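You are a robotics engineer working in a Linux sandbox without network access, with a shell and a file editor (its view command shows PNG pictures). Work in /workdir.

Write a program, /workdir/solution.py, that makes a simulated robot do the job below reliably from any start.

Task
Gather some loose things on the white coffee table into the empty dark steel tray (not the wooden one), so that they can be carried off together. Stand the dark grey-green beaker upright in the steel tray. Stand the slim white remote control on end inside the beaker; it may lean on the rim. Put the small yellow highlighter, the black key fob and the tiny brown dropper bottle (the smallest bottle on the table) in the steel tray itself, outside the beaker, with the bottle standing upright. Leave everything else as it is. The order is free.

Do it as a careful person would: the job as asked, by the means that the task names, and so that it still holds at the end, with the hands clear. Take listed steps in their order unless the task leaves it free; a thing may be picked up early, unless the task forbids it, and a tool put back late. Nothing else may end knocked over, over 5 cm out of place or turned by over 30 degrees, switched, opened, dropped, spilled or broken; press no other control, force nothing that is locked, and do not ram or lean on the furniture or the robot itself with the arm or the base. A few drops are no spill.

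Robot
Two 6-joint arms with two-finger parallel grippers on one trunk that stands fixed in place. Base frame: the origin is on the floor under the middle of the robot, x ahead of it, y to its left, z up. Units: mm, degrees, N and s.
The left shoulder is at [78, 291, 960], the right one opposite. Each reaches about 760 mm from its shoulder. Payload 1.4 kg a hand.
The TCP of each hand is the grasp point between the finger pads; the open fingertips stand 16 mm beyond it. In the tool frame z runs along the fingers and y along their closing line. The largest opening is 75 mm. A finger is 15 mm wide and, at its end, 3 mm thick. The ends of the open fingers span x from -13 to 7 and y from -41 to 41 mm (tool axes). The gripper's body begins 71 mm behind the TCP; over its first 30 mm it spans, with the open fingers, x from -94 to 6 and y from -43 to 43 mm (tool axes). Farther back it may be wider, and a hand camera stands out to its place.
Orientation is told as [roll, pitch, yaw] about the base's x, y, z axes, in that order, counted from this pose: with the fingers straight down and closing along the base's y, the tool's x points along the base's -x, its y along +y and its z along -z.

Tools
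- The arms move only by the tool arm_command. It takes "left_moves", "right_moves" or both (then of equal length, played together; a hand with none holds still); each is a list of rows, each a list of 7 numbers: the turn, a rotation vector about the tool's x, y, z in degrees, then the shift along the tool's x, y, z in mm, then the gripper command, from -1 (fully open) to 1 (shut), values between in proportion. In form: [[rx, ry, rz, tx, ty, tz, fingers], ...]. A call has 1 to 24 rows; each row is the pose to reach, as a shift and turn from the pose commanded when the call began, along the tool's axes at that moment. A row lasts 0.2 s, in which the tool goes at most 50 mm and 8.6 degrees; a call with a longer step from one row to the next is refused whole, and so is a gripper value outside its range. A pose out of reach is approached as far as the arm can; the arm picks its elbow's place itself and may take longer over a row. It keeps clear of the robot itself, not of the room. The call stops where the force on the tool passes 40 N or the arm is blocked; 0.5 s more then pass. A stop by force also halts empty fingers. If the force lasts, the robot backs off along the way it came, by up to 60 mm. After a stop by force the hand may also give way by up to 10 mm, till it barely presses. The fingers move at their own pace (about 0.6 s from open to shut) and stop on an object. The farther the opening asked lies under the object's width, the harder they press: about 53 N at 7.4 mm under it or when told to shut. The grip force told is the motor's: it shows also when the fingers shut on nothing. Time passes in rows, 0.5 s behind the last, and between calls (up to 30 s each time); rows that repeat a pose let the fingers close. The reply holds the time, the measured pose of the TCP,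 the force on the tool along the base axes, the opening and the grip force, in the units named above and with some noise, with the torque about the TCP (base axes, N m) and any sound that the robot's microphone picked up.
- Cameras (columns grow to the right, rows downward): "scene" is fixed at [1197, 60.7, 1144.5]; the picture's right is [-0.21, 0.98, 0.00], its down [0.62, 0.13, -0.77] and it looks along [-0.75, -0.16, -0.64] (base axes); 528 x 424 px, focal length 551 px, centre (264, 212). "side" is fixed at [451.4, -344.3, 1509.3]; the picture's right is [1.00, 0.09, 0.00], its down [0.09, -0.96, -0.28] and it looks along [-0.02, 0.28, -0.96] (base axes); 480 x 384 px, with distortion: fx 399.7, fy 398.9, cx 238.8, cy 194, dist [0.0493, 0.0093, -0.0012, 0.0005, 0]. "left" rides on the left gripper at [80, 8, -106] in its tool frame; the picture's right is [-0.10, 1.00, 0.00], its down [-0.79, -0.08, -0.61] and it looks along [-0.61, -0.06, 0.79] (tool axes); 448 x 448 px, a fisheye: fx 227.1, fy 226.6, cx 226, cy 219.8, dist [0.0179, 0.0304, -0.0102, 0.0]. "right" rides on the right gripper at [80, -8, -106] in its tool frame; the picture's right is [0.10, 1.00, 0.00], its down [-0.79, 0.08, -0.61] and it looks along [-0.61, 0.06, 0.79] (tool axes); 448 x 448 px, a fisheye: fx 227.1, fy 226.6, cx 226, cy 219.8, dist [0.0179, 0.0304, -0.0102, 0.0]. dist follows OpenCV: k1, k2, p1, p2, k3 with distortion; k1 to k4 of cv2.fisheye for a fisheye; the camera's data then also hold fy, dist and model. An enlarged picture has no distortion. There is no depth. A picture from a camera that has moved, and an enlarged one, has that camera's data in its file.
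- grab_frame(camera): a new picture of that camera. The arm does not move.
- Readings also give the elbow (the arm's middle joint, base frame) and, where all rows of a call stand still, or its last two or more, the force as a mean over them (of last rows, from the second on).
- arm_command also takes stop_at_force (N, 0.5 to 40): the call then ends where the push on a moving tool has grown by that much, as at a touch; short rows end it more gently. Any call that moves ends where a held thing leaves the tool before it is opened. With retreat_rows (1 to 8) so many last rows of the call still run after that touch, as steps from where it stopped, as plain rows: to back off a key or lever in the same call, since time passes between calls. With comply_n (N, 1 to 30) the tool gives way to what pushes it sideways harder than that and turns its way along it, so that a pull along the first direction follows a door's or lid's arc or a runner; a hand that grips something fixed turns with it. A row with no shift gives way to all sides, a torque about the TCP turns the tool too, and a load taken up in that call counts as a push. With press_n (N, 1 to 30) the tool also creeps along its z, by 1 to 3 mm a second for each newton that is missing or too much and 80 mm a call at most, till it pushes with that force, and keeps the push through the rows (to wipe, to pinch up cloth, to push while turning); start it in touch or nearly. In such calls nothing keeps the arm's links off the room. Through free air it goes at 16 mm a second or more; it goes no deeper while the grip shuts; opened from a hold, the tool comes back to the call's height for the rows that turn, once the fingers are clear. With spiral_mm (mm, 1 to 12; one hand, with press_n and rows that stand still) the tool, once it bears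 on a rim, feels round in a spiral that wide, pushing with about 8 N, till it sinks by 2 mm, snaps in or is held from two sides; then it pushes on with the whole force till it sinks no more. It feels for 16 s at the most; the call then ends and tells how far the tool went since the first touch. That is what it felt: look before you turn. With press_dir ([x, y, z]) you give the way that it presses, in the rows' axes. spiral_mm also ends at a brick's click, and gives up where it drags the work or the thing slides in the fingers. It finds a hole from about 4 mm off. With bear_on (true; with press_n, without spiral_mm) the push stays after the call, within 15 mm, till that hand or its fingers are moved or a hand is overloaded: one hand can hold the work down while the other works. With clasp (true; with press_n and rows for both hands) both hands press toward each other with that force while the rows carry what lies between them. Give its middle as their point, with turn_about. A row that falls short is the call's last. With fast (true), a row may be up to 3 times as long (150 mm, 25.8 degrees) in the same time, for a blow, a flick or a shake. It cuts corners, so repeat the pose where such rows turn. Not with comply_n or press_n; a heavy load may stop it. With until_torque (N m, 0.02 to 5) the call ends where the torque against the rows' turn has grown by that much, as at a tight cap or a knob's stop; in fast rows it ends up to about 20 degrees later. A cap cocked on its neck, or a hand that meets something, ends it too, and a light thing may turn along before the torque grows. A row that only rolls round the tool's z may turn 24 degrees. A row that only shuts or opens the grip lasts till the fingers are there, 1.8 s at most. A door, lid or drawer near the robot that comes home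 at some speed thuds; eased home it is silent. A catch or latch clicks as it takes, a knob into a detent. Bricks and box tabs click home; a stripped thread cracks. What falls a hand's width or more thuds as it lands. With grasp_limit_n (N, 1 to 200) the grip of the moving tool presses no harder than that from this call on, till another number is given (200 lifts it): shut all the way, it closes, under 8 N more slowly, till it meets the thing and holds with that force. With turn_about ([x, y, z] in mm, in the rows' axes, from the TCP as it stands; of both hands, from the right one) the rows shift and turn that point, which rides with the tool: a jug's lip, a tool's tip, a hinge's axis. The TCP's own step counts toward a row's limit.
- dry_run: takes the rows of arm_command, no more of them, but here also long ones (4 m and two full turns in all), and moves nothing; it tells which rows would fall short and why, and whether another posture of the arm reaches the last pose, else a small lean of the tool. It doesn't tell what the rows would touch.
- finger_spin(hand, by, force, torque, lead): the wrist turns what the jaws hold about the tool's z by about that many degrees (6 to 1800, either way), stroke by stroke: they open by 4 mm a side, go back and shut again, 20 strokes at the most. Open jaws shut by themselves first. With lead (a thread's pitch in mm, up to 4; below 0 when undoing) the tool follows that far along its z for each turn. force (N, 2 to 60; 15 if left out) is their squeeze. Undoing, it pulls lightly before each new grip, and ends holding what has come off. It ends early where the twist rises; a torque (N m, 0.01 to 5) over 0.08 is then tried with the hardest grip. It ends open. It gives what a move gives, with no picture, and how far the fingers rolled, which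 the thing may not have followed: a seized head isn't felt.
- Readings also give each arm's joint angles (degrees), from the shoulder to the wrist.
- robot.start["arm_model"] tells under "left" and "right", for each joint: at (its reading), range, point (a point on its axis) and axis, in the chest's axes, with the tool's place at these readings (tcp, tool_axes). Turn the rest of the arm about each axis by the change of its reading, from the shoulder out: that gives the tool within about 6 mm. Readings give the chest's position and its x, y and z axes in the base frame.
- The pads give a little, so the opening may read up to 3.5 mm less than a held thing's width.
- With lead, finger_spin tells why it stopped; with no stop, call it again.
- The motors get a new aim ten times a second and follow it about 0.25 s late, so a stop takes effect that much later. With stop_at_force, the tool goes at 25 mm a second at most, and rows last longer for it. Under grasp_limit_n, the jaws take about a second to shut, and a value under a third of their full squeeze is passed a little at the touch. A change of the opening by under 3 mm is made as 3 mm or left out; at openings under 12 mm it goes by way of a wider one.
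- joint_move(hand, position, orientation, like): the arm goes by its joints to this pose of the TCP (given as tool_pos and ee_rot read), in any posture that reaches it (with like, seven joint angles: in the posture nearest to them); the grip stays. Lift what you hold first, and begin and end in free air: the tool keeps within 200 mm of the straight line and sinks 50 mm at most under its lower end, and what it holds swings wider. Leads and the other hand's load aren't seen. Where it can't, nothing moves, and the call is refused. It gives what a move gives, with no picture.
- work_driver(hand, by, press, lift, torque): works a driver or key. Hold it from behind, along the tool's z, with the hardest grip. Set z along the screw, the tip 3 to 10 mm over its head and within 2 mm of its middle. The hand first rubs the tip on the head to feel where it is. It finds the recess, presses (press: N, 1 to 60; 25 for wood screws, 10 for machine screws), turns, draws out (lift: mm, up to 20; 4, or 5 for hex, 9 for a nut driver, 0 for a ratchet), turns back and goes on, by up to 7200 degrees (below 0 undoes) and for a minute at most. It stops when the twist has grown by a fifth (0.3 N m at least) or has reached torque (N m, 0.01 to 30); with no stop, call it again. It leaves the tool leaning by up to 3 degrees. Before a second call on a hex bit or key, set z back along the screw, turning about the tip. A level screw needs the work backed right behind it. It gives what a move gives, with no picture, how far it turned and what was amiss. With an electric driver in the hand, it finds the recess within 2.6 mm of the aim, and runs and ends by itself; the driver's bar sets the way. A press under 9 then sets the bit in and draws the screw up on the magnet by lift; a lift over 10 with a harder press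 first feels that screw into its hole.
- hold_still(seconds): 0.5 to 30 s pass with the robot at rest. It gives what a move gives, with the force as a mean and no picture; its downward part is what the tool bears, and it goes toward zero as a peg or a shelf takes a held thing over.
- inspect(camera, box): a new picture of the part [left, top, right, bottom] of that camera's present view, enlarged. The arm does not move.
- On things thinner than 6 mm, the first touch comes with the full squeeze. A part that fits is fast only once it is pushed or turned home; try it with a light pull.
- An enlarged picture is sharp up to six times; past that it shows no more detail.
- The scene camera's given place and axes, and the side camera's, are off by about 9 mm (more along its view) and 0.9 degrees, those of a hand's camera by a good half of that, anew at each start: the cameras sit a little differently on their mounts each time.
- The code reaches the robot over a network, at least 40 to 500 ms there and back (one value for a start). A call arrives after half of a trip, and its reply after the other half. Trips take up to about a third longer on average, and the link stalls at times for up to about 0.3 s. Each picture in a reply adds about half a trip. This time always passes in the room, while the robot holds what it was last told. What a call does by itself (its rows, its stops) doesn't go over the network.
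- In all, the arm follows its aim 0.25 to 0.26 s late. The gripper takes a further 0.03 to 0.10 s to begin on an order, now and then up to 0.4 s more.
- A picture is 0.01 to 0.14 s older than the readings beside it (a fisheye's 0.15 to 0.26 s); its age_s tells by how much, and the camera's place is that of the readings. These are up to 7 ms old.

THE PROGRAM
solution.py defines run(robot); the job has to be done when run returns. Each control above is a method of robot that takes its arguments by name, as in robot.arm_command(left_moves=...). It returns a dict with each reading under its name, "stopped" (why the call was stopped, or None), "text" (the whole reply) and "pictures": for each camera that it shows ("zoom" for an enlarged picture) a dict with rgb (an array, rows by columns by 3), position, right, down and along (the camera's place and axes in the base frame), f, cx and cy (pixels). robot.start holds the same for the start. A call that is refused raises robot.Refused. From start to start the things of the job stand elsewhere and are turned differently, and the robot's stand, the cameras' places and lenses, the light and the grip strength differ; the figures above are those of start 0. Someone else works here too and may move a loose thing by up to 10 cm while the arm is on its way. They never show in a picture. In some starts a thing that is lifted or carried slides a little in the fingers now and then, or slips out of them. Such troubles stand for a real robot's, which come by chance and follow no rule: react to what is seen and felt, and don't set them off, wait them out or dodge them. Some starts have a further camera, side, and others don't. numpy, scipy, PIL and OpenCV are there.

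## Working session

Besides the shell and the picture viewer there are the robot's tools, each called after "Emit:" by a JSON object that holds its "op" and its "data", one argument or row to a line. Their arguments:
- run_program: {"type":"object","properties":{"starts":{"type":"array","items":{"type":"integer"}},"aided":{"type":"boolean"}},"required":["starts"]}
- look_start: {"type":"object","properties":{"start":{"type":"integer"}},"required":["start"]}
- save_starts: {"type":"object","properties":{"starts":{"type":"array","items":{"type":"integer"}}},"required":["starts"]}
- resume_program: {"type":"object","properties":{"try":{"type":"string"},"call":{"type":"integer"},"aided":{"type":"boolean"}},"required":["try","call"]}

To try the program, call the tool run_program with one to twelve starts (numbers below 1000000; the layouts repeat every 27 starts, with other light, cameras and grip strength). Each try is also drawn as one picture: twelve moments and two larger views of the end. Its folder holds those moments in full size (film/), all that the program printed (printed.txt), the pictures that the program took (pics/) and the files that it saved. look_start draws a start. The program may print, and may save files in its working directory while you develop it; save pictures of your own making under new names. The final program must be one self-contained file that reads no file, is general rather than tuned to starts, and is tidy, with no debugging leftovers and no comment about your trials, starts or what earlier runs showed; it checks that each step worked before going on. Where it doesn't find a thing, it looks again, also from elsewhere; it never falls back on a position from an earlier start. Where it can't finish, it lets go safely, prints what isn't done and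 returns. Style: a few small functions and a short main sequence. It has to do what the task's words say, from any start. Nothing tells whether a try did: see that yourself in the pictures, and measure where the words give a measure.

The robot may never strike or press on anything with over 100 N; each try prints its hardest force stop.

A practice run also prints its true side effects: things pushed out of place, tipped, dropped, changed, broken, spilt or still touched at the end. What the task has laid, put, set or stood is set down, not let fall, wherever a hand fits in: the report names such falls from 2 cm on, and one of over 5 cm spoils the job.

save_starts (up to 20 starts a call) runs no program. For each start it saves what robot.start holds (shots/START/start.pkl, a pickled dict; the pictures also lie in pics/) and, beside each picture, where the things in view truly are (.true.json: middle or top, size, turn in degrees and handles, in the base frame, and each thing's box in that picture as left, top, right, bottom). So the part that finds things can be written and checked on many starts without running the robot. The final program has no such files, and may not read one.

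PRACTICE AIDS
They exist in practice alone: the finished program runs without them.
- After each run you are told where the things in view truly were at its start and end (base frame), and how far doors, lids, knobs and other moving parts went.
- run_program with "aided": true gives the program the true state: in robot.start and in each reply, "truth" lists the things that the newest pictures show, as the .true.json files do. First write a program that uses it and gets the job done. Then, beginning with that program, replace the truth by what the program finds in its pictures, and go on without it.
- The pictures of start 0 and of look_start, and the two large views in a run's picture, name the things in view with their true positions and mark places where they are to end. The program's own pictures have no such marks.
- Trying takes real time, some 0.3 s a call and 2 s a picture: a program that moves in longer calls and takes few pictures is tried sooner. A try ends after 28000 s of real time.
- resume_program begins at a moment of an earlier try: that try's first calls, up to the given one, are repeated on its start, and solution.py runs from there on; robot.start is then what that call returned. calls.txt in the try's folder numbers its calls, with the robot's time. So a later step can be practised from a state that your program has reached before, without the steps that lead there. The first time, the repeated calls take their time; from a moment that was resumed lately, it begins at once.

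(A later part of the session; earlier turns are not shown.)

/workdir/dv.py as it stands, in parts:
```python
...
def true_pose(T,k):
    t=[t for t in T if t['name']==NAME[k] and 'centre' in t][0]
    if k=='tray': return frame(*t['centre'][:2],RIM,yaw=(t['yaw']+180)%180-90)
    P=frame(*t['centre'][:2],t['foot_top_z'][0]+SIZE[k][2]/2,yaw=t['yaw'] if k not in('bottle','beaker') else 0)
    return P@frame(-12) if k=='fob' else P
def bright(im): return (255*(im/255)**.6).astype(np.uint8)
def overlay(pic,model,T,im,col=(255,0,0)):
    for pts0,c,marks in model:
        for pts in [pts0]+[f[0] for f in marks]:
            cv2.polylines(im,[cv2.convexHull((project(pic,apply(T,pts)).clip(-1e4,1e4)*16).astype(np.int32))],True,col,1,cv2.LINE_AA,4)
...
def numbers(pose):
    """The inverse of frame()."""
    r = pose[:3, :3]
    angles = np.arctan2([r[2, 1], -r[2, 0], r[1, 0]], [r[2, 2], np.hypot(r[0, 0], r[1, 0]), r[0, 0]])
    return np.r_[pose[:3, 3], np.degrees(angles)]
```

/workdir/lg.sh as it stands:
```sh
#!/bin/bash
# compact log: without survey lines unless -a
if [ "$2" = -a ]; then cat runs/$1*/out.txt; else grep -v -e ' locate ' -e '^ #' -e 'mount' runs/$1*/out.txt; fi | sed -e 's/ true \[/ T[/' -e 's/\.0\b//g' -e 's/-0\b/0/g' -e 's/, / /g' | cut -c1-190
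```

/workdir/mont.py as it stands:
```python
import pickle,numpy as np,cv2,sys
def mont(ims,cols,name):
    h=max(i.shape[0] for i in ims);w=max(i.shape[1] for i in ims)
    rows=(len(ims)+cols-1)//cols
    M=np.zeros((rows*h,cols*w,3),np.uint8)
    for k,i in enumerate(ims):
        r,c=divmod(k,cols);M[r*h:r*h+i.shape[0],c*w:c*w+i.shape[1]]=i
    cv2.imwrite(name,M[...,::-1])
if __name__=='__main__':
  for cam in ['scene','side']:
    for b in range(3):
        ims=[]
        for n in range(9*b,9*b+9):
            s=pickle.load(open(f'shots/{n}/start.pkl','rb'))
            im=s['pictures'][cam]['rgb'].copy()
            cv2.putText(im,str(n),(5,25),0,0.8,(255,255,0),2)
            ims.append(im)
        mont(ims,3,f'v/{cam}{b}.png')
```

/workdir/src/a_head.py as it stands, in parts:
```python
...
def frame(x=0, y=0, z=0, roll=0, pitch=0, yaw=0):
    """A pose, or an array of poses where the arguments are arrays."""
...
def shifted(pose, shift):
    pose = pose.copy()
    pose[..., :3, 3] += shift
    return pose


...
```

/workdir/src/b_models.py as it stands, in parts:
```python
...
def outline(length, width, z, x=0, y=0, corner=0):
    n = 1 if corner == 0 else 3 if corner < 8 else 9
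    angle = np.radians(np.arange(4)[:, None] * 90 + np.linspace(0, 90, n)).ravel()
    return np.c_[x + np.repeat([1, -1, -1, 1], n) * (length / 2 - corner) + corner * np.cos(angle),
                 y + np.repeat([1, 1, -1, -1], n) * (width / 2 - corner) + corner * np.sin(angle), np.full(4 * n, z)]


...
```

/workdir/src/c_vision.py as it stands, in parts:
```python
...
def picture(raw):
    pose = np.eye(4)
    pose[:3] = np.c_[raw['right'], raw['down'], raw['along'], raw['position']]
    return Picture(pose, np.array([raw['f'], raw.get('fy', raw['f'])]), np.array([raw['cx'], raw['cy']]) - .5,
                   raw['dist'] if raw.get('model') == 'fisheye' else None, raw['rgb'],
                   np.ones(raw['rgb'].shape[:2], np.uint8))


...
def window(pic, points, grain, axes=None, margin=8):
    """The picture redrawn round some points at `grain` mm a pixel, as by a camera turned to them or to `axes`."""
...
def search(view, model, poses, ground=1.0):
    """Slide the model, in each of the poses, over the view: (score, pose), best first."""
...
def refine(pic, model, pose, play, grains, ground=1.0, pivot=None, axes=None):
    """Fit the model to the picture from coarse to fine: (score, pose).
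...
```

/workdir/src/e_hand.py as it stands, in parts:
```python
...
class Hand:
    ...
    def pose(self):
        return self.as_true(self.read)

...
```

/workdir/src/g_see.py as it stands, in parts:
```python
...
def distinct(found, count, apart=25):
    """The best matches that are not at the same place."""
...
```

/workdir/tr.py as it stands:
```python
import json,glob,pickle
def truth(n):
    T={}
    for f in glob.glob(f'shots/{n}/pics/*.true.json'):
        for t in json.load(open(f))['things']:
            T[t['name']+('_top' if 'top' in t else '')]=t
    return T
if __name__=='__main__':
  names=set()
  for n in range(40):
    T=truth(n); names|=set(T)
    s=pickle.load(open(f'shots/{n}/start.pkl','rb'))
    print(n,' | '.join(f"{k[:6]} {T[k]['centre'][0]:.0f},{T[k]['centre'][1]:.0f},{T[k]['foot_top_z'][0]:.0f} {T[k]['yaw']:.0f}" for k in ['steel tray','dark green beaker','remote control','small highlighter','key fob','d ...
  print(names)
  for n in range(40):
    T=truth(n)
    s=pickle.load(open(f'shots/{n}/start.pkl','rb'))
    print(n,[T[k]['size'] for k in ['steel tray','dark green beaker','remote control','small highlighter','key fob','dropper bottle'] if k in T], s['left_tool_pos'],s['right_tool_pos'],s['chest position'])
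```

```bash
cd /workdir; ./lg.sh 018_start6 | cut -c1-170; ./lg.sh 018_start18 | cut -c1-170
```

```text
    right tray [475 65 473 0 0 8] bias [0 0 -4.5] [-2.3 0.3 0.2]
    right tray [464 94 473 0 0 7] bias [0 0 5.2] [0 1 0]
    left tray [458 65 473 0 0 2] bias [0 0 -7.8] [-2 -1.9 0.2]
c31 t109 PLAN left bottle tray_places cost 5 from [325 338 464 0 -10 0] to [456 129 468 0 -10 2]
  #9 c35 approach bott 0.42 [332 338 450 -1 4 0] d[2.6 0.4 -10.4 -1.4 3.8 0] T[330 340 459] y-90 h68
  c42 lower [325 338 464 0 -10 0] off [2.2 0.1 0.3] free slack 24 -48/3 -24/3 -3/2 -3/3 -2/2 -3/3
  #10 c46 check_load bott 0.38 [321 337 503 0 2 9] in[2 1 -4 0 11 0]>[2 1 5 2 11 10] op 27.1 T[324 338 492] y-90 h68
  #11 c50 check_load bott 0.31 [462 130 525 0 0 11] in[2 1 5 2 11 10]>[3 1 4 2 11 9] op 27.1 T[460 128 515] y-88 h68
  #12 c52 tray 0.39 bias [2.6 0.4 -18.2] -> [18.6 16 -13.9] [0.4 -1.9 0.1]
  c64 lower [449 129 459 0 -12 3] off [3.3 -2.1 4] touch slack 10 -21/-2 -4/5 -3/4 -3/8 0/5 0/10 0/8 1/-4
  #13 c68 confirm bott 0.58 [452 128 467 4 4 12] d[1.2 0.9 2.3 3.1 5 0.2] T[468 140 463] y-87 h68
c68 t184 PLAN left highlighter tray_places cost 5 from [481 273 442 0 -15 -15] to [334 50 446 0 -15 -98]
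  #14 c74 approach high 0.62 [475 270 436 0 1 -16] d[-10.8 -2.7 4.8 0.7 0.8 0.2] T[492 282 431] y-13 h12
  c86 lower [481 273 442 0 -15 -16] off [0.5 0.1 6.3] touch slack 12 -14/6 -23/5 -3/4 -3/6 0/8 0/11 0/1
  #15 c90 check_load high 0.56 [479 273 460 1 1 -15] in[0 -3 -12 -1 15 0]>[2 0 -21 1 15 0] op 21.1 T[482 287 462] y-13 h14
  #16 c94 check_load high 0.58 [334 56 496 -2 2 -99] in[2 0 -21 1 15 0]>[1 0 -20 -1 18 0] op 21.1 T[340 72 497] y-96 h14
  #17 c96 tray 0.24 bias [7.7 13.4 -9.1] -> [11.8 8.3 -13.7] [0.8 -1.3 0.9]
  c107 lower [334 63 454 1 -18 -98] off [1 0.6 5.6] touch slack 22 0/2 -20/4 -4/3 -3/2 -1/5 0/9 0/12 1/3
  #18 c111 confirm high 0.69 [331 58 438 1 4 -96] d[-2 1.9 3.5 3.7 -1.1 2.6] T[340 67 435] y-94 h12
c111 t251 PLAN left fob nearer_places cost 8 from [620 319 483 46 -23 -79] to [460 319 483 46 -23 -79]
  #19 c117 approach fob 0.62 [627 324 434 3 2 -3] d[7.6 16.5 1.7 3.3 2.3 1.7] T[642 325 432] y-2 h15
  c128 lower [620 319 483 46 -23 -79] off [1.3 0.2 0] touch slack 2 -25/9 -3/6 -3/5 -3/6 -3/10 0/8 0/11 0/0
  #20 c132 confirm fob 0.03 [442 323 405 17 10 -9] d[-17.6 15.3 -27.8 17 9.5 -7] T[638 326 432] y-2 h15
>> the fob did not come to rest as it should
    left tray [456 61 473 0 0 1] bias [0 0 -4] [-2.5 -1.7 0.2]
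c143 t316 PLAN left fob tray_places cost 10 from [584 306 441 0 -45 -4] to [385 121 445 0 -45 -79]
  #25 c149 approach fob 0.63 [634 327 423 -1 1 -4] d[21.5 23.2 -9.6 0.6 0.6 0.8] T[638 326 432] y-2 h15
c149 t327 PLAN left fob nearer_places cost 8 from [573 274 460 0 -50 -29] to [413 274 460 0 -50 -29]
  #26 c154 approach fob 0.58 [613 301 434 0 -1 -4] d[1.1 -4 1.2 0.3 0.7 0.2] T[638 326 432] y-2 h15
  c173 lower [573 274 460 0 -50 -29] off [2.4 0 -1.9] touch slack 3 -4/5 -2/5 -3/5 -4/6 -2/5 0/5 -1/7 0/-4
  #27 c177 confirm fob 0.00 [452 305 432 0 0 -4] d[0 0 0 0 0 0] T[638 326 432] y-2 h15
>> the fob did not come to rest as it should
    left tray [453 64 473 0 0 2] bias [0 0 -8] [-2.3 -1.2 0.1]
c188 t393 PLAN left fob tray_places cost 11 from [583 309 442 0 -40 -4] to [381 134 446 0 -40 -78]
  #32 c194 approach fob 0.64 [633 327 426 0 2 -4] d[22.3 19.3 -6.1 0.2 1.6 0.3] T[638 326 432] y-2 h15
c194 t403 PLAN left fob nearer_places cost 9 from [573 276 460 0 -46 -29] to [423 286 460 0 -46 -29]
  #33 c199 approach fob 0.61 [612 304 434 0 0 -4] d[1.3 -3.1 1.2 0.2 0.4 0] T[638 326 432] y-2 h15
  c214 lower [573 276 460 0 -46 -29] off [2.3 1.1 0.3] touch slack 4 -26/6 -2/6 -3/9 -4/6 0/6 0/6 0/1 0/-7
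  #34 c218 confirm fob 0.62 [455 320 432 0 1 -3] d[-5.8 2.9 0 0 0.6 0.9] T[484 342 432] y-1 h15
c218 t447 PLAN left fob tray_places cost 7 from [451 320 442 0 -10 -3] to [398 81 446 0 -10 -98]
  #35 c224 approach fob 0.68 [447 325 438 -2 4 -4] d[-7.8 4.6 5 -1.3 4.3 0.6] T[484 342 432] y-1 h15
  c240 lower [451 321 442 0 -10 -4] off [0.5 0.6 6.8] touch slack 14 -3/2 -2/2 -4/7 -3/4 -1/10 0/8 0/10 0/0
  #36 c244 check_load fob 0.61 [447 318 456 -1 2 -4] in[3 1 -10 0 11 0]>[5 0 -21 -1 12 0] op 33.3 T[471 338 460] y-1 h16
  #37 c249 check_load fob 0.67 [400 78 497 0 0 -99] in[5 0 -21 -1 12 0]>[4 0 -20 -1 13 0] op 33.3 T[412 90 499] y-96 h18
  #38 c251 tray 0.30 bias [15.5 20.9 -7.8] -> [21.3 8.7 -8.8] [0.7 -2.5 0.9]
  c261 lower [399 85 456 1 -13 -99] off [2.2 0.6 0.8] touch slack 16 -25/4 -5/-4 -2/4 -3/5 -3/7 0/5 0/8 0/0
  #39 c265 confirm fob 0.68 [397 81 436 1 3 -96] d[-1.1 3.2 0.7 2.4 -1.4 1.8] T[414 76 436] y-93 h15
    right tray [465 91 473 0 0 7] bias [0 0 4.9] [0.1 0.7 0]
c281 t572 PLAN right beaker tray_places cost 5 from [605 -207 526 6 -30 -3] to [524 24 530 6 -30 4]
  #46 c286 approach beak 0.70 [621 -189 474 0 -2 0] d[10.7 -21.4 -4.9 0.5 -2.2 0] T[616 -190 479] y162 h108
  #47 c290 approach beak 0.74 [610 -171 478 0 -2 0] d[0 -2.9 0.6 0.3 -2.3 0] T[616 -190 479] y162 h108
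  c302 lower [605 -207 526 6 -30 -3] off [0.4 0.2 1.1] free slack 10 -11/7 -13/5 -21/7 -3/5 -2/2 -4/5 -3/5
  #48 c306 check_load beak 0.49 [592 -167 497 3 0 0] in[-20 35 -46 -5 30 0]>[-17 38 -47 -2 27 0] op 4.6 T[596 -194 496] y158 h117
  #49 c313 check_load beak 0.53 [507 58 540 0 1 -15] in[-17 38 -48 -2 27 0]>[-19 36 -45 -2 28 -1] op 4.6 T[519 26 538] y144 h112
  #50 c315 tray 0.37 bias [10.8 -24.3 0.5] -> [-9 -17.6 -5.2] [-1.3 5 -1.7]
  c329 lower [504 26 530 2 -28 -10] off [4.1 2.1 6.8] touch slack 16 -14/5 -2/4 -5/3 -2/6 -2/3 -1/6 0/5 0/-5
  #51 c333 confirm beak 0.60 [518 65 488 -1 3 -10] d[4.3 3.5 4.9 0.6 3 0] T[517 41 483] y148 h108
c333 t689 PLAN right remote in_beaker cost 9 from [369 -281 442 0 25 -62] to [511 61 553 0 -65 30]
  #52 c339 approach remo 0.79 [340 -240 433 -2 -1 -64] d[-5 -4.7 0.1 -1.8 1.2 -2.3] T[340 -255 433] y-64 h17
  c352 lower [367 -282 442 0 25 -64] off [0.4 0.3 6.2] touch slack 10 1/4 -21/7 -4/7 -3/5 0/5 0/6 -1/10 1/-2
  #53 c356 check_load remo 0.78 [338 -232 463 -4 -1 -66] in[-42 3 -29 1 -26 0]>[-41 2 -36 -2 -27 -2] op 41.9 T[331 -254 463] y-66 h18
  #54 c361 check_load remo 0.52 [480 -51 631 -19 -89 46] in[-41 1 -36 -2 -27 -2]>[-42 1 -36 -5 -26 -2] op 41.6 T[468 -77 622] y-143 h135
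  #55 c363 insert beak 0.48 [523 64 488 -2 1 -10] d[4.4 -1.5 4.7 -1.4 1.5 0] T[517 41 483] y148 h108
  #56 c367 check_load remo 0.53 [539 -6 631 -176 -90 -152] in[-42 1 -36 -5 -26 -2]>[-42 1 -36 -3 -26 -2] op 41.6 T[531 -34 626] y-140 h136
  #57 c369 insert beak 0.64 [519 65 488 -1 2 -10] d[0.7 0.8 4.8 -1.1 1.8 0] T[517 41 483] y148 h108
  c388 lower [507 58 635 -3 -64 36] off [0.6 0.6 0.3] free slack 19 -3/3 -2/2 -4/5 -4/2 -2/4 -4/4 -3/2 -3/5
     entry T[513 36 580] y-152 h136 true [517 41 483] y148 h108
  c400 lower [507 58 555 -3 -64 36] off [2.8 2.7 1.2] touch slack 18 -4/3 -3/6 -3/7 -3/4 0/3 0/4 0/6 0/-4
  #58 c406 confirm_remote beak 0.35 [523 75 476 2 0 -10] d[4.4 9.4 -6.7 2.2 0.3 0] T[517 41 483] y148 h108
    right tray [461 89 473 0 0 6] bias [0 0 0.2] [0.5 1.8 0.1]
>> Everything is in the tray.
end c418 t865 cpu151 {'hold_still': 140 'inspect': 35 'arm_command': 505 'grab_frame': 8}
    right tray [550 27 473 0 0 -4] bias [0 0 1.4] [-1.3 1.7 0.1]
    right tray [547 49 473 0 0 -5] bias [0 0 10.4] [1.2 2.1 0.1]
    left tray [538 25 473 0 0 -7] bias [0 0 -5] [-1.1 -5 0.1]
    right tray [541 56 473 0 0 -5] bias [0 0 6.3] [0.6 2.7 0.1]
    left tray [548 25 473 0 0 -7] bias [0 0 -2.6] [-2.3 -5.9 0.1]
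    right tray [559 -9 473 0 0 -3] bias [0 0 -17.7] [-4.5 0.7 0.6]
    left tray [543 54 473 0 0 -6] bias [0 0 -21.9] [4.8 -5.5 0.1]
    left tray [551 73 473 0 0 -7] bias [0 0 -33.2] [8.3 -6.4 0.4]
c61 t192 PLAN left bottle tray_places cost 7 from [388 295 461 0 -35 -30] to [529 140 465 0 -35 2]
  #12 c66 approach bott 0.24 [453 286 458 -6 4 0] d[60.5 -5.4 -2.4 -6 4.4 0.1] T[380 240 459] y-90 h68
>> the bottle is not where it was
    left tray [542 30 473 0 0 -7] bias [0 0 0.9] [1 -5.5 0]
    left tray [536 23 473 0 0 -7] bias [0 0 -4.3] [-1.1 -4.3 0]
    right tray [548 45 473 0 0 -5] bias [0 0 8.5] [0.6 1.8 0]
    left tray [537 31 473 0 0 -7] bias [0 0 -6.9] [0.1 -4.5 0]
c103 t287 PLAN left bottle tray_places cost 6 from [371 251 461 0 -35 -15] to [544 97 465 0 -35 -22]
  #24 c107 approach bott 0.58 [387 233 431 2 7 0] d[11.5 -15.8 -29.6 2 7.3 0.1] T[380 240 459] y-90 h68
  #25 c112 approach bott 0.64 [376 255 468 1 4 0] d[0.1 5.8 7.7 0.7 3.9 0.1] T[380 240 459] y-90 h68
  c121 lower [371 251 461 0 -35 -15] off [0.8 0.2 0.1] free slack 17 -42/3 -8/2 -24/3 -4/3 -2/3 -3/2 -3/3
  #26 c125 check_load bott 0.54 [360 253 499 -2 0 -2] in[4 0 -4 11 34 18]>[4 1 4 8 32 16] op 26.1 T[370 243 490] y-88 h69
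  #27 c129 check_load bott 0.50 [504 99 525 1 3 -11] in[4 1 4 8 32 16]>[6 1 2 7 36 14] op 26.1 T[506 88 514] y-95 h69
  #28 c131 tray 0.44 bias [11.4 -10 -28.8] -> [51.6 0.9 -23.7] [0.6 -5.6 0.4]
  c145 lower [476 104 459 1 -36 -29] off [4.8 -1.6 1] touch slack 6 -24/6 -3/4 -3/-1 -3/3 -1/8 0/5 0/5 1/-4
  #29 c149 confirm bott 0.61 [483 102 466 0 -1 -17] d[3.2 0.8 1.7 0 -1.5 0] T[525 103 463] y-102 h68
c149 t372 PLAN left highlighter tray_places cost 7 from [438 291 442 0 -35 -13] to [427 51 446 0 -35 -27]
  #30 c154 approach high 0.64 [402 279 434 -1 -1 -14] d[-42.7 -9.9 2.7 0.8 -1 -1.1] T[450 284 431] y-12 h12
  #31 c158 approach high 0.69 [426 288 431 -2 -2 -14] d[1.3 -1.8 0.2 -2 -1.2 0.5] T[450 284 431] y-12 h12
  c169 lower [418 291 442 0 -30 -14] off [2.2 0.1 6.4] touch slack 17 1/-2 -21/4 -3/6 -3/3 -1/6 0/14 0/18 1/2
  #32 c173 check_load high 0.52 [416 290 461 2 -4 -14] in[-2 0 -12 0 31 0]>[-4 0 -18 2 26 0] op 21.1 T[439 284 460] y-13 h13
  #33 c178 check_load high 0.55 [433 39 490 -2 11 -27] in[-3 0 -18 2 26 0]>[-6 1 -21 -1 37 0] op 21.1 T[455 23 490] y-26 h18
  #34 c180 tray 0.37 bias [30.9 -10.8 -21.2] -> [18.6 0.5 -14.5] [-1.5 -5.4 0.4]
  c199 lower [425 41 455 1 -37 -27] off [1.2 0.5 -5.6] touch slack 14 -3/3 -2/4 -2/4 -4/7 -2/4 -1/14 0/14 1/-1
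  #35 c203 confirm high 0.64 [441 34 424 -1 5 -27] d[8.7 -4.3 -11 1.4 5.2 0] T[440 35 435] y-25 h12
c203 t465 PLAN left fob tray_places cost 25 from [548 253 446 -10 -35 29] to [409 -18 450 -10 -35 -1]
  #36 c209 approach fob 0.64 [565 258 426 0 -2 -157] d[-7.7 -4.7 -6 0.8 1.5 0.6] T[568 255 432] y-155 h15
  c222 lower [548 254 446 -10 -35 28] off [0.4 0.2 -1.3] touch slack 3 -3/4 -3/4 -2/3 -4/-5 -1/2 -1/8 -1/14 1/8
  #37 c226 check_load fob 0.44 [562 267 450 0 -3 -157] in[14 1 -26 -8 -35 -180]>[18 -1 -35 -8 -37 -179] op 34.3 T[552 257 452] y-156 h19
  #38 c231 check_load fob 0.56 [433 -24 488 3 -17 170] in[18 -1 -35 -8 -37 -179]>[10 0 -40 -5 -54 180] op 33.9 T[425 -32 493] y175 h17
  #39 c233 tray 0.25 bias [10.9 -4.2 -20.6] -> [11.3 0 -20.3] [-3.3 -3.1 3.2]
  c244 lower [397 -17 452 -9 -53 0] off [3.6 -1.8 4.4] touch slack 8 -17/6 -4/4 -3/2 -3/7 -3/7 0/5 0/7 1/-5
  #40 c248 confirm fob 0.60 [438 -5 443 -9 -13 -155] d[2.9 17.3 6 10.4 12.3 32.1] T[422 -28 436] y175 h15
    right tray [549 50 473 0 0 -5] bias [0 0 10.2] [1 1.7 0.1]
c264 t583 PLAN right beaker tray_places cost 7 from [581 -271 525 6 -35 -3] to [573 -36 529 6 -35 -8]
  #47 c270 approach beak 0.66 [593 -256 470 1 -2 0] d[7.8 -23.3 -8.9 1 -2.1 0] T[588 -259 479] y170 h108
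  #48 c274 approach beak 0.69 [584 -233 479 1 -2 0] d[0.9 0.4 0.3 0.7 -1.7 0] T[588 -259 479] y170 h108
  c282 lower [581 -273 525 6 -35 -3] off [0.4 0.4 -1] free slack 22 -31/4 4/4 -24/7 -3/7 -2/4 -4/4 -4/4
  #49 c286 check_load beak 0.47 [567 -234 501 1 1 1] in[-25 34 -43 -5 35 0]>[-24 34 -42 -3 34 1] op 5.5 T[571 -259 499] y168 h113
  #50 c293 check_load beak 0.49 [578 1 540 -1 0 -1] in[-24 34 -42 -3 34 1]>[-23 34 -41 -2 34 4] op 5.5 T[584 -36 535] y163 h114
  #51 c295 tray 0.33 bias [6.9 -21.6 1] -> [6.5 -14.5 2.1] [-1.9 3.3 0.3]
  c306 lower [571 -34 528 5 -33 -12] off [5.1 2.1 3.3] touch slack 9 -18/6 -24/6 -2/4 -3/3 -1/3 -2/5 0/5 1/-4
  #52 c310 confirm beak 0.55 [587 4 485 0 0 -6] d[6.9 1.9 2.4 0.5 0.4 0] T[593 -19 483] y158 h108
c310 t690 PLAN right remote handy_places cost 6 from [444 -295 441 0 0 11] to [386 -352 441 0 0 -100]
  #53 c315 approach remo 0.72 [434 -313 427 -1 1 11] d[-11.2 -18.4 -6.4 -1.1 1.3 0.5] T[444 -325 433] y11 h17
  #54 c322 approach remo 0.65 [445 -295 434 -2 3 11] d[-1 0.3 0.7 -2.4 2.2 0.3] T[444 -325 433] y11 h17
  c332 lower [444 -295 441 0 0 11] off [1 0.3 3.1] touch slack 14 -14/3 -23/5 -3/6 -3/8 -1/6 0/10 0/9 0/0
  #55 c336 check_load remo 0.52 [434 -296 461 -2 3 11] in[2 1 -7 0 0 0]>[3 -1 -12 -2 1 0] op 41.7 T[430 -328 462] y11 h20
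  #56 c341 check_load remo 0.61 [390 -357 495 0 0 -100] in[3 -1 -12 -2 1 0]>[3 0 -12 -3 1 0] op 41.7 T[388 -383 495] y-100 h28
  #57 c343 tray 0.00 bias [-5.8 -33.3 -3.6] -> [-5.8 -33.3 -3.6] [-1.9 3.3 0.3]
  c356 lower [390 -354 446 3 -1 -100] off [2.1 -1.5 4.6] touch slack 22 1/1 -21/4 -2/5 -4/2 -2/4 -1/10 -1/9 0/0
  #58 c360 confirm remo 0.71 [390 -359 433 -2 -4 -100] d[0.6 -2.7 0.2 -4 2.6 0.2] T[389 -383 433] y-100 h17
c360 t783 PLAN right remote in_beaker cost 4 from [381 -409 442 0 15 -100] to [580 0 552 0 -75 30]
  #59 c364 approach remo 0.81 [384 -363 426 -1 -6 -100] d[-5.9 -4 -7.8 -5.9 1.7 0.1] T[389 -383 433] y-100 h17
  c373 lower [381 -409 442 0 15 -100] off [1.2 0.9 9.1] touch slack 11 -12/5 -23/7 -3/9 0/5 0/7 -1/8 1/0
  #60 c377 check_load remo 0.78 [384 -349 462 -2 -6 -101] in[-45 2 -21 1 -16 0]>[-48 2 -33 -1 -22 -1] op 41.3 T[381 -377 462] y-102 h18
  #61 c382 check_load remo 0.51 [543 -111 630 -19 -89 51] in[-48 2 -33 -1 -22 -1]>[-49 1 -33 0 -20 -1] op 41.3 T[534 -155 613] y-50 h135
  #62 c384 insert beak 0.37 [595 11 508 4 -2 -6] d[7.8 6.6 25.3 3.6 -2.5 0] T[593 -19 483] y158 h108
  #63 c391 check_load remo 0.47 [596 -72 628 5 -90 23] in[-49 0 -32 0 -20 -1]>[-49 1 -32 -2 -21 -1] op 41.3 T[594 -109 633] y-84 h136
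  #64 c393 insert beak 0.62 [594 14 478 -1 0 -6] d[7 9.5 -4.6 0.6 0.3 0] T[593 -19 483] y158 h108
  c410 lower [576 -3 639 -2 -69 34] off [0.4 0.1 -1.6] free slack 23 -4/2 -3/3 -3/4 -3/6 -4/5 -3/3 -4/6 -3/4
     entry T[593 -27 579] y-94 h135 true [593 -19 483] y158 h108
  c422 lower [576 -3 559 -2 -69 34] off [0 1.3 0.3] touch slack 16 -2/4 -4/4 -2/4 -3/4 -1/10 0/6 0/6 1/-6
  #65 c428 confirm_remote beak 0.42 [589 6 483 0 0 -6] d[1.7 1.9 0.3 0.3 0.2 0] T[596 -19 483] y158 h108
    right tray [545 47 473 0 0 -5] bias [0 0 7.6] [0.6 2.3 0.1]
>> Everything is in the tray.
end c440 t948 cpu177 {'hold_still': 141 'inspect': 34 'arm_command': 547 'grab_frame': 14}
```

```bash
cd /workdir && grep -h mount runs/01[458]*/out.txt | tr '\n' ' '; echo; cat > t20.py <<'EOF'
from dv import *
from tr import truth
def scene_tray(pic):
    view=window(pic,outline(700,700,RIM,540),4,LOOK_DOWN)
    found=search(view,MODEL['tray'],frame(540,0,RIM,yaw=np.arange(-30,31,3)))
    second=distinct(found,2,60)[1][0]
    return (*refine(pic,MODEL['tray'],found[0][1],[20,20,8,0,0,5],(4,2),axes=LOOK_DOWN),found[0][0],second)
if __name__=='__main__':
  ims=[];E=[]
  for n in range(int(sys.argv[1]),40,2):
    st=pickle.load(open(f'shots/{n}/start.pkl','rb')); pic=picture(st['pictures']['scene']); t0=time.time()
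    s,p,s1,s2=scene_tray(pic); tt=true_pose(list(truth(n).values()),'tray')
    way=(p-pic.pose)[:3,3]; q=shifted(p,way*(RIM-p[2,3])/way[2])
    print(n,f'{s:.2f} ({s1:.2f} {s2:.2f})',(numbers(p)-numbers(tt))[[0,1,2,5]],(q-tt)[:2,3],pic.rgb.shape,pic.pose[:3,3].round(),f'{time.time()-t0:.1f}',flush=True)
    im=bright(pic.rgb).copy(); overlay(pic,MODEL['tray'],p,im); ims.append(cv2.resize(im,(528,424)))
  if sys.argv[1]=='0': mont(ims[:9],3,'v/a.jpg')
EOF
python3 t20.py 1 > v/o.txt & python3 t20.py 0; wait; cat v/o.txt
```

```text
right mount [2.7 -6.1 -12.9] 0.56 left mount [3.1 -3.3 -11.0] 0.48 right mount [-6.0 4.6 3.8] left mount [-1.3 3.0 -1.6] right mount [5.7 -3.1 -8.5] left mount [1.8 -5.2 1.3] right mount [-1.7 5.5 -3.2] left mount [2.3 -4.3 -3.2] right mount [4.1 1.1 -3.9] left mount [-2.5 0.4 -3.1] right mount [2.5 -6.1 -12.3] left mount [3.0 -3.2 -11.1] right mount [5.5 -3.1 -8.4] left mount [2.1 -5.0 -0.6] 
0 0.42 (0.57 0.39) [ 4.9  2.1 10.2 -0.5] [-4.4 -0.2] (424, 528, 3) [1197.   61. 1144.] 1.2
2 0.49 (0.60 0.34) [21.2 -4.3  4.4  0.6] [21.1 -0.1] (424, 528, 3) [ 572. -738. 1262.] 0.8
4 0.23 (0.60 0.31) [ 12.2 -13.5  26.9  -1.5] [-1.9  0.9] (424, 528, 3) [ 907. -389. 1265.] 0.8
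6 0.46 (0.62 0.37) [-0.1  5.1  2.1 -0.1] [-2.6  5.4] (424, 528, 3) [1182.  -23. 1098.] 0.7
8 0.38 (0.53 0.27) [ 9.2 -3.3 12.7  0.3] [ 5.2 11.1] (424, 528, 3) [ 782. -708. 1056.] 0.8
10 0.48 (0.71 0.36) [ 8.9 -8.8 -0.6  0.4] [ 9.2 -8.6] (424, 528, 3) [1018.  131. 1252.] 0.7
12 0.43 (0.60 0.41) [-18.8 -18.5  11.9   1.9] [-31.6 -22.2] (424, 528, 3) [1211.  111. 1082.] 1.6
14 -0.00 (0.60 0.27) [19.8  4.6  6.5  0.2] [16.7  1. ] (424, 528, 3) [ 864.  370. 1212.] 0.8
16 0.47 (0.62 0.40) [23.2  2.2  0.1 -0. ] [23.1  2.2] (424, 528, 3) [1181.   31. 1126.] 0.4
18 0.27 (0.57 0.28) [-5.5  8.7 -2.2 -0. ] [-4.2  5.9] (424, 528, 3) [ 894. -733. 1090.] 0.7
20 0.31 (0.58 0.36) [ 9.1 28.   3.7 -0.4] [ 4.9 25.9] (424, 528, 3) [1110.  223. 1014.] 0.5
22 0.24 (0.64 0.40) [3.5 8.8 0.4 0. ] [3.2 8.6] (424, 528, 3) [1196.  372. 1428.] 0.5
24 0.29 (0.47 0.24) [11.9  8.3 -0.2 -0.8] [12.   8.4] (424, 528, 3) [ 683.  514. 1159.] 0.5
26 0.35 (0.66 0.31) [-0.9 16.3  5.6 -0. ] [-2.2 20.8] (424, 528, 3) [ 679. -653. 1263.] 0.5
28 0.42 (0.65 0.41) [-19.5   2.6   8.1   0. ] [-26.2   0.7] (424, 528, 3) [1303.  139. 1426.] 0.5
30 0.34 (0.64 0.34) [ -2.6 -17.5  19.7   0.7] [-12.7 -14.2] (424, 528, 3) [ 914. -148. 1328.] 0.6
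32 0.41 (0.60 0.34) [25.1 -5.5 -2.8  0.7] [26.8 -4.6] (424, 528, 3) [ 963.  251. 1213.] 0.4
34 0.29 (0.62 0.28) [17.9 15.4 17.6  0.5] [15.8  0. ] (424, 528, 3) [ 626.  507. 1116.] 0.7
36 0.41 (0.54 0.28) [21.4 40.9 10.5  0. ] [12.3 32.9] (424, 528, 3) [ 969.  348. 1008.] 0.5
38 0.30 (0.64 0.28) [-0.2  5.1 -3.3  0.2] [1.2 7.3] (424, 528, 3) [ 939.  646. 1406.] 0.6
1 0.37 (0.58 0.29) [ 41.2 -17.7  20.9  -1.1] [29.6 -9.7] (424, 528, 3) [ 994. -392. 1241.] 1.0
3 0.30 (0.60 0.39) [-5.8 11.  10.8 -0.6] [-13.8  13.2] (424, 528, 3) [1031. -127. 1226.] 1.0
5 0.24 (0.60 0.30) [ 14.8 -32.8  18.9  -0.1] [  6.9 -24.1] (424, 528, 3) [ 852. -406. 1326.] 0.9
7 0.20 (0.38 0.23) [ -7.  -11.6  -3.9   0.3] [ -8.3 -13.9] (424, 528, 3) [ 257. -532. 1230.] 0.8
9 0.38 (0.55 0.31) [26.3 13.1 12.5 -0.1] [17.9  9.6] (424, 528, 3) [ 974.  115. 1167.] 1.0
11 0.41 (0.61 0.35) [31.  -6.3 12.1 -0.3] [23.  -3.9] (424, 528, 3) [1057. -147. 1224.] 1.3
13 0.38 (0.52 0.37) [26.3 12.   0.8 -0. ] [25.5 11.8] (424, 528, 3) [1159.   93. 1092.] 0.7
15 -0.01 (0.58 0.33) [-1.1  6.  19.6 -0.3] [-12.4  14.3] (424, 528, 3) [ 951. -387. 1289.] 0.8
17 0.31 (0.67 0.31) [10.1  2.2  2.5 -0.3] [9.3 1. ] (424, 528, 3) [ 860.  292. 1317.] 0.6
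19 0.34 (0.56 0.38) [-8.5 13.9  2.2 -0.7] [-10.5  14.4] (424, 528, 3) [1112.  -96. 1128.] 0.5
21 0.43 (0.59 0.34) [-6.1 -1.8 -8.8 -0.3] [2.5 3.5] (424, 528, 3) [1274.  438. 1234.] 0.6
23 0.10 (0.57 0.29) [ -4.7 -25.6   8.8   0.1] [ -9.7 -19.8] (424, 528, 3) [ 948. -545. 1215.] 0.7
25 0.34 (0.54 0.40) [-11.2 -14.3  -5.5   1.3] [ -7.2 -13.5] (424, 528, 3) [1280.  104. 1484.] 0.5
27 0.36 (0.58 0.38) [-15.6  13.    5.4  -0.7] [-19.7  13.6] (424, 528, 3) [1146. -160. 1243.] 0.8
29 0.28 (0.62 0.28) [ 3.2  5.8 18.7  0.2] [-2.7 18.3] (424, 528, 3) [ 772. -474. 1222.] 0.8
31 0.28 (0.58 0.28) [-3.2 23.6  8.2  1.6] [-5.8 19.2] (424, 528, 3) [ 721.  448. 1210.] 0.5
33 0.23 (0.63 0.27) [  5.8 -13.2   7.4  -0.6] [ 3.9 -8.1] (424, 528, 3) [ 707. -538. 1344.] 0.6
35 0.20 (0.66 0.29) [-5.2 -9.2 19.1 -1. ] [-9.6  4.5] (424, 528, 3) [ 775. -637. 1284.] 0.7
37 0.44 (0.66 0.32) [  2.8 -25.6  -3.   -0.7] [  4.8 -23. ] (424, 528, 3) [1172.  563. 1312.] 0.8
39 0.37 (0.60 0.27) [ 0.4 -1.6  3.8 -1.5] [-0.6 -4.2] (424, 528, 3) [ 774.  431. 1203.] 0.8
```

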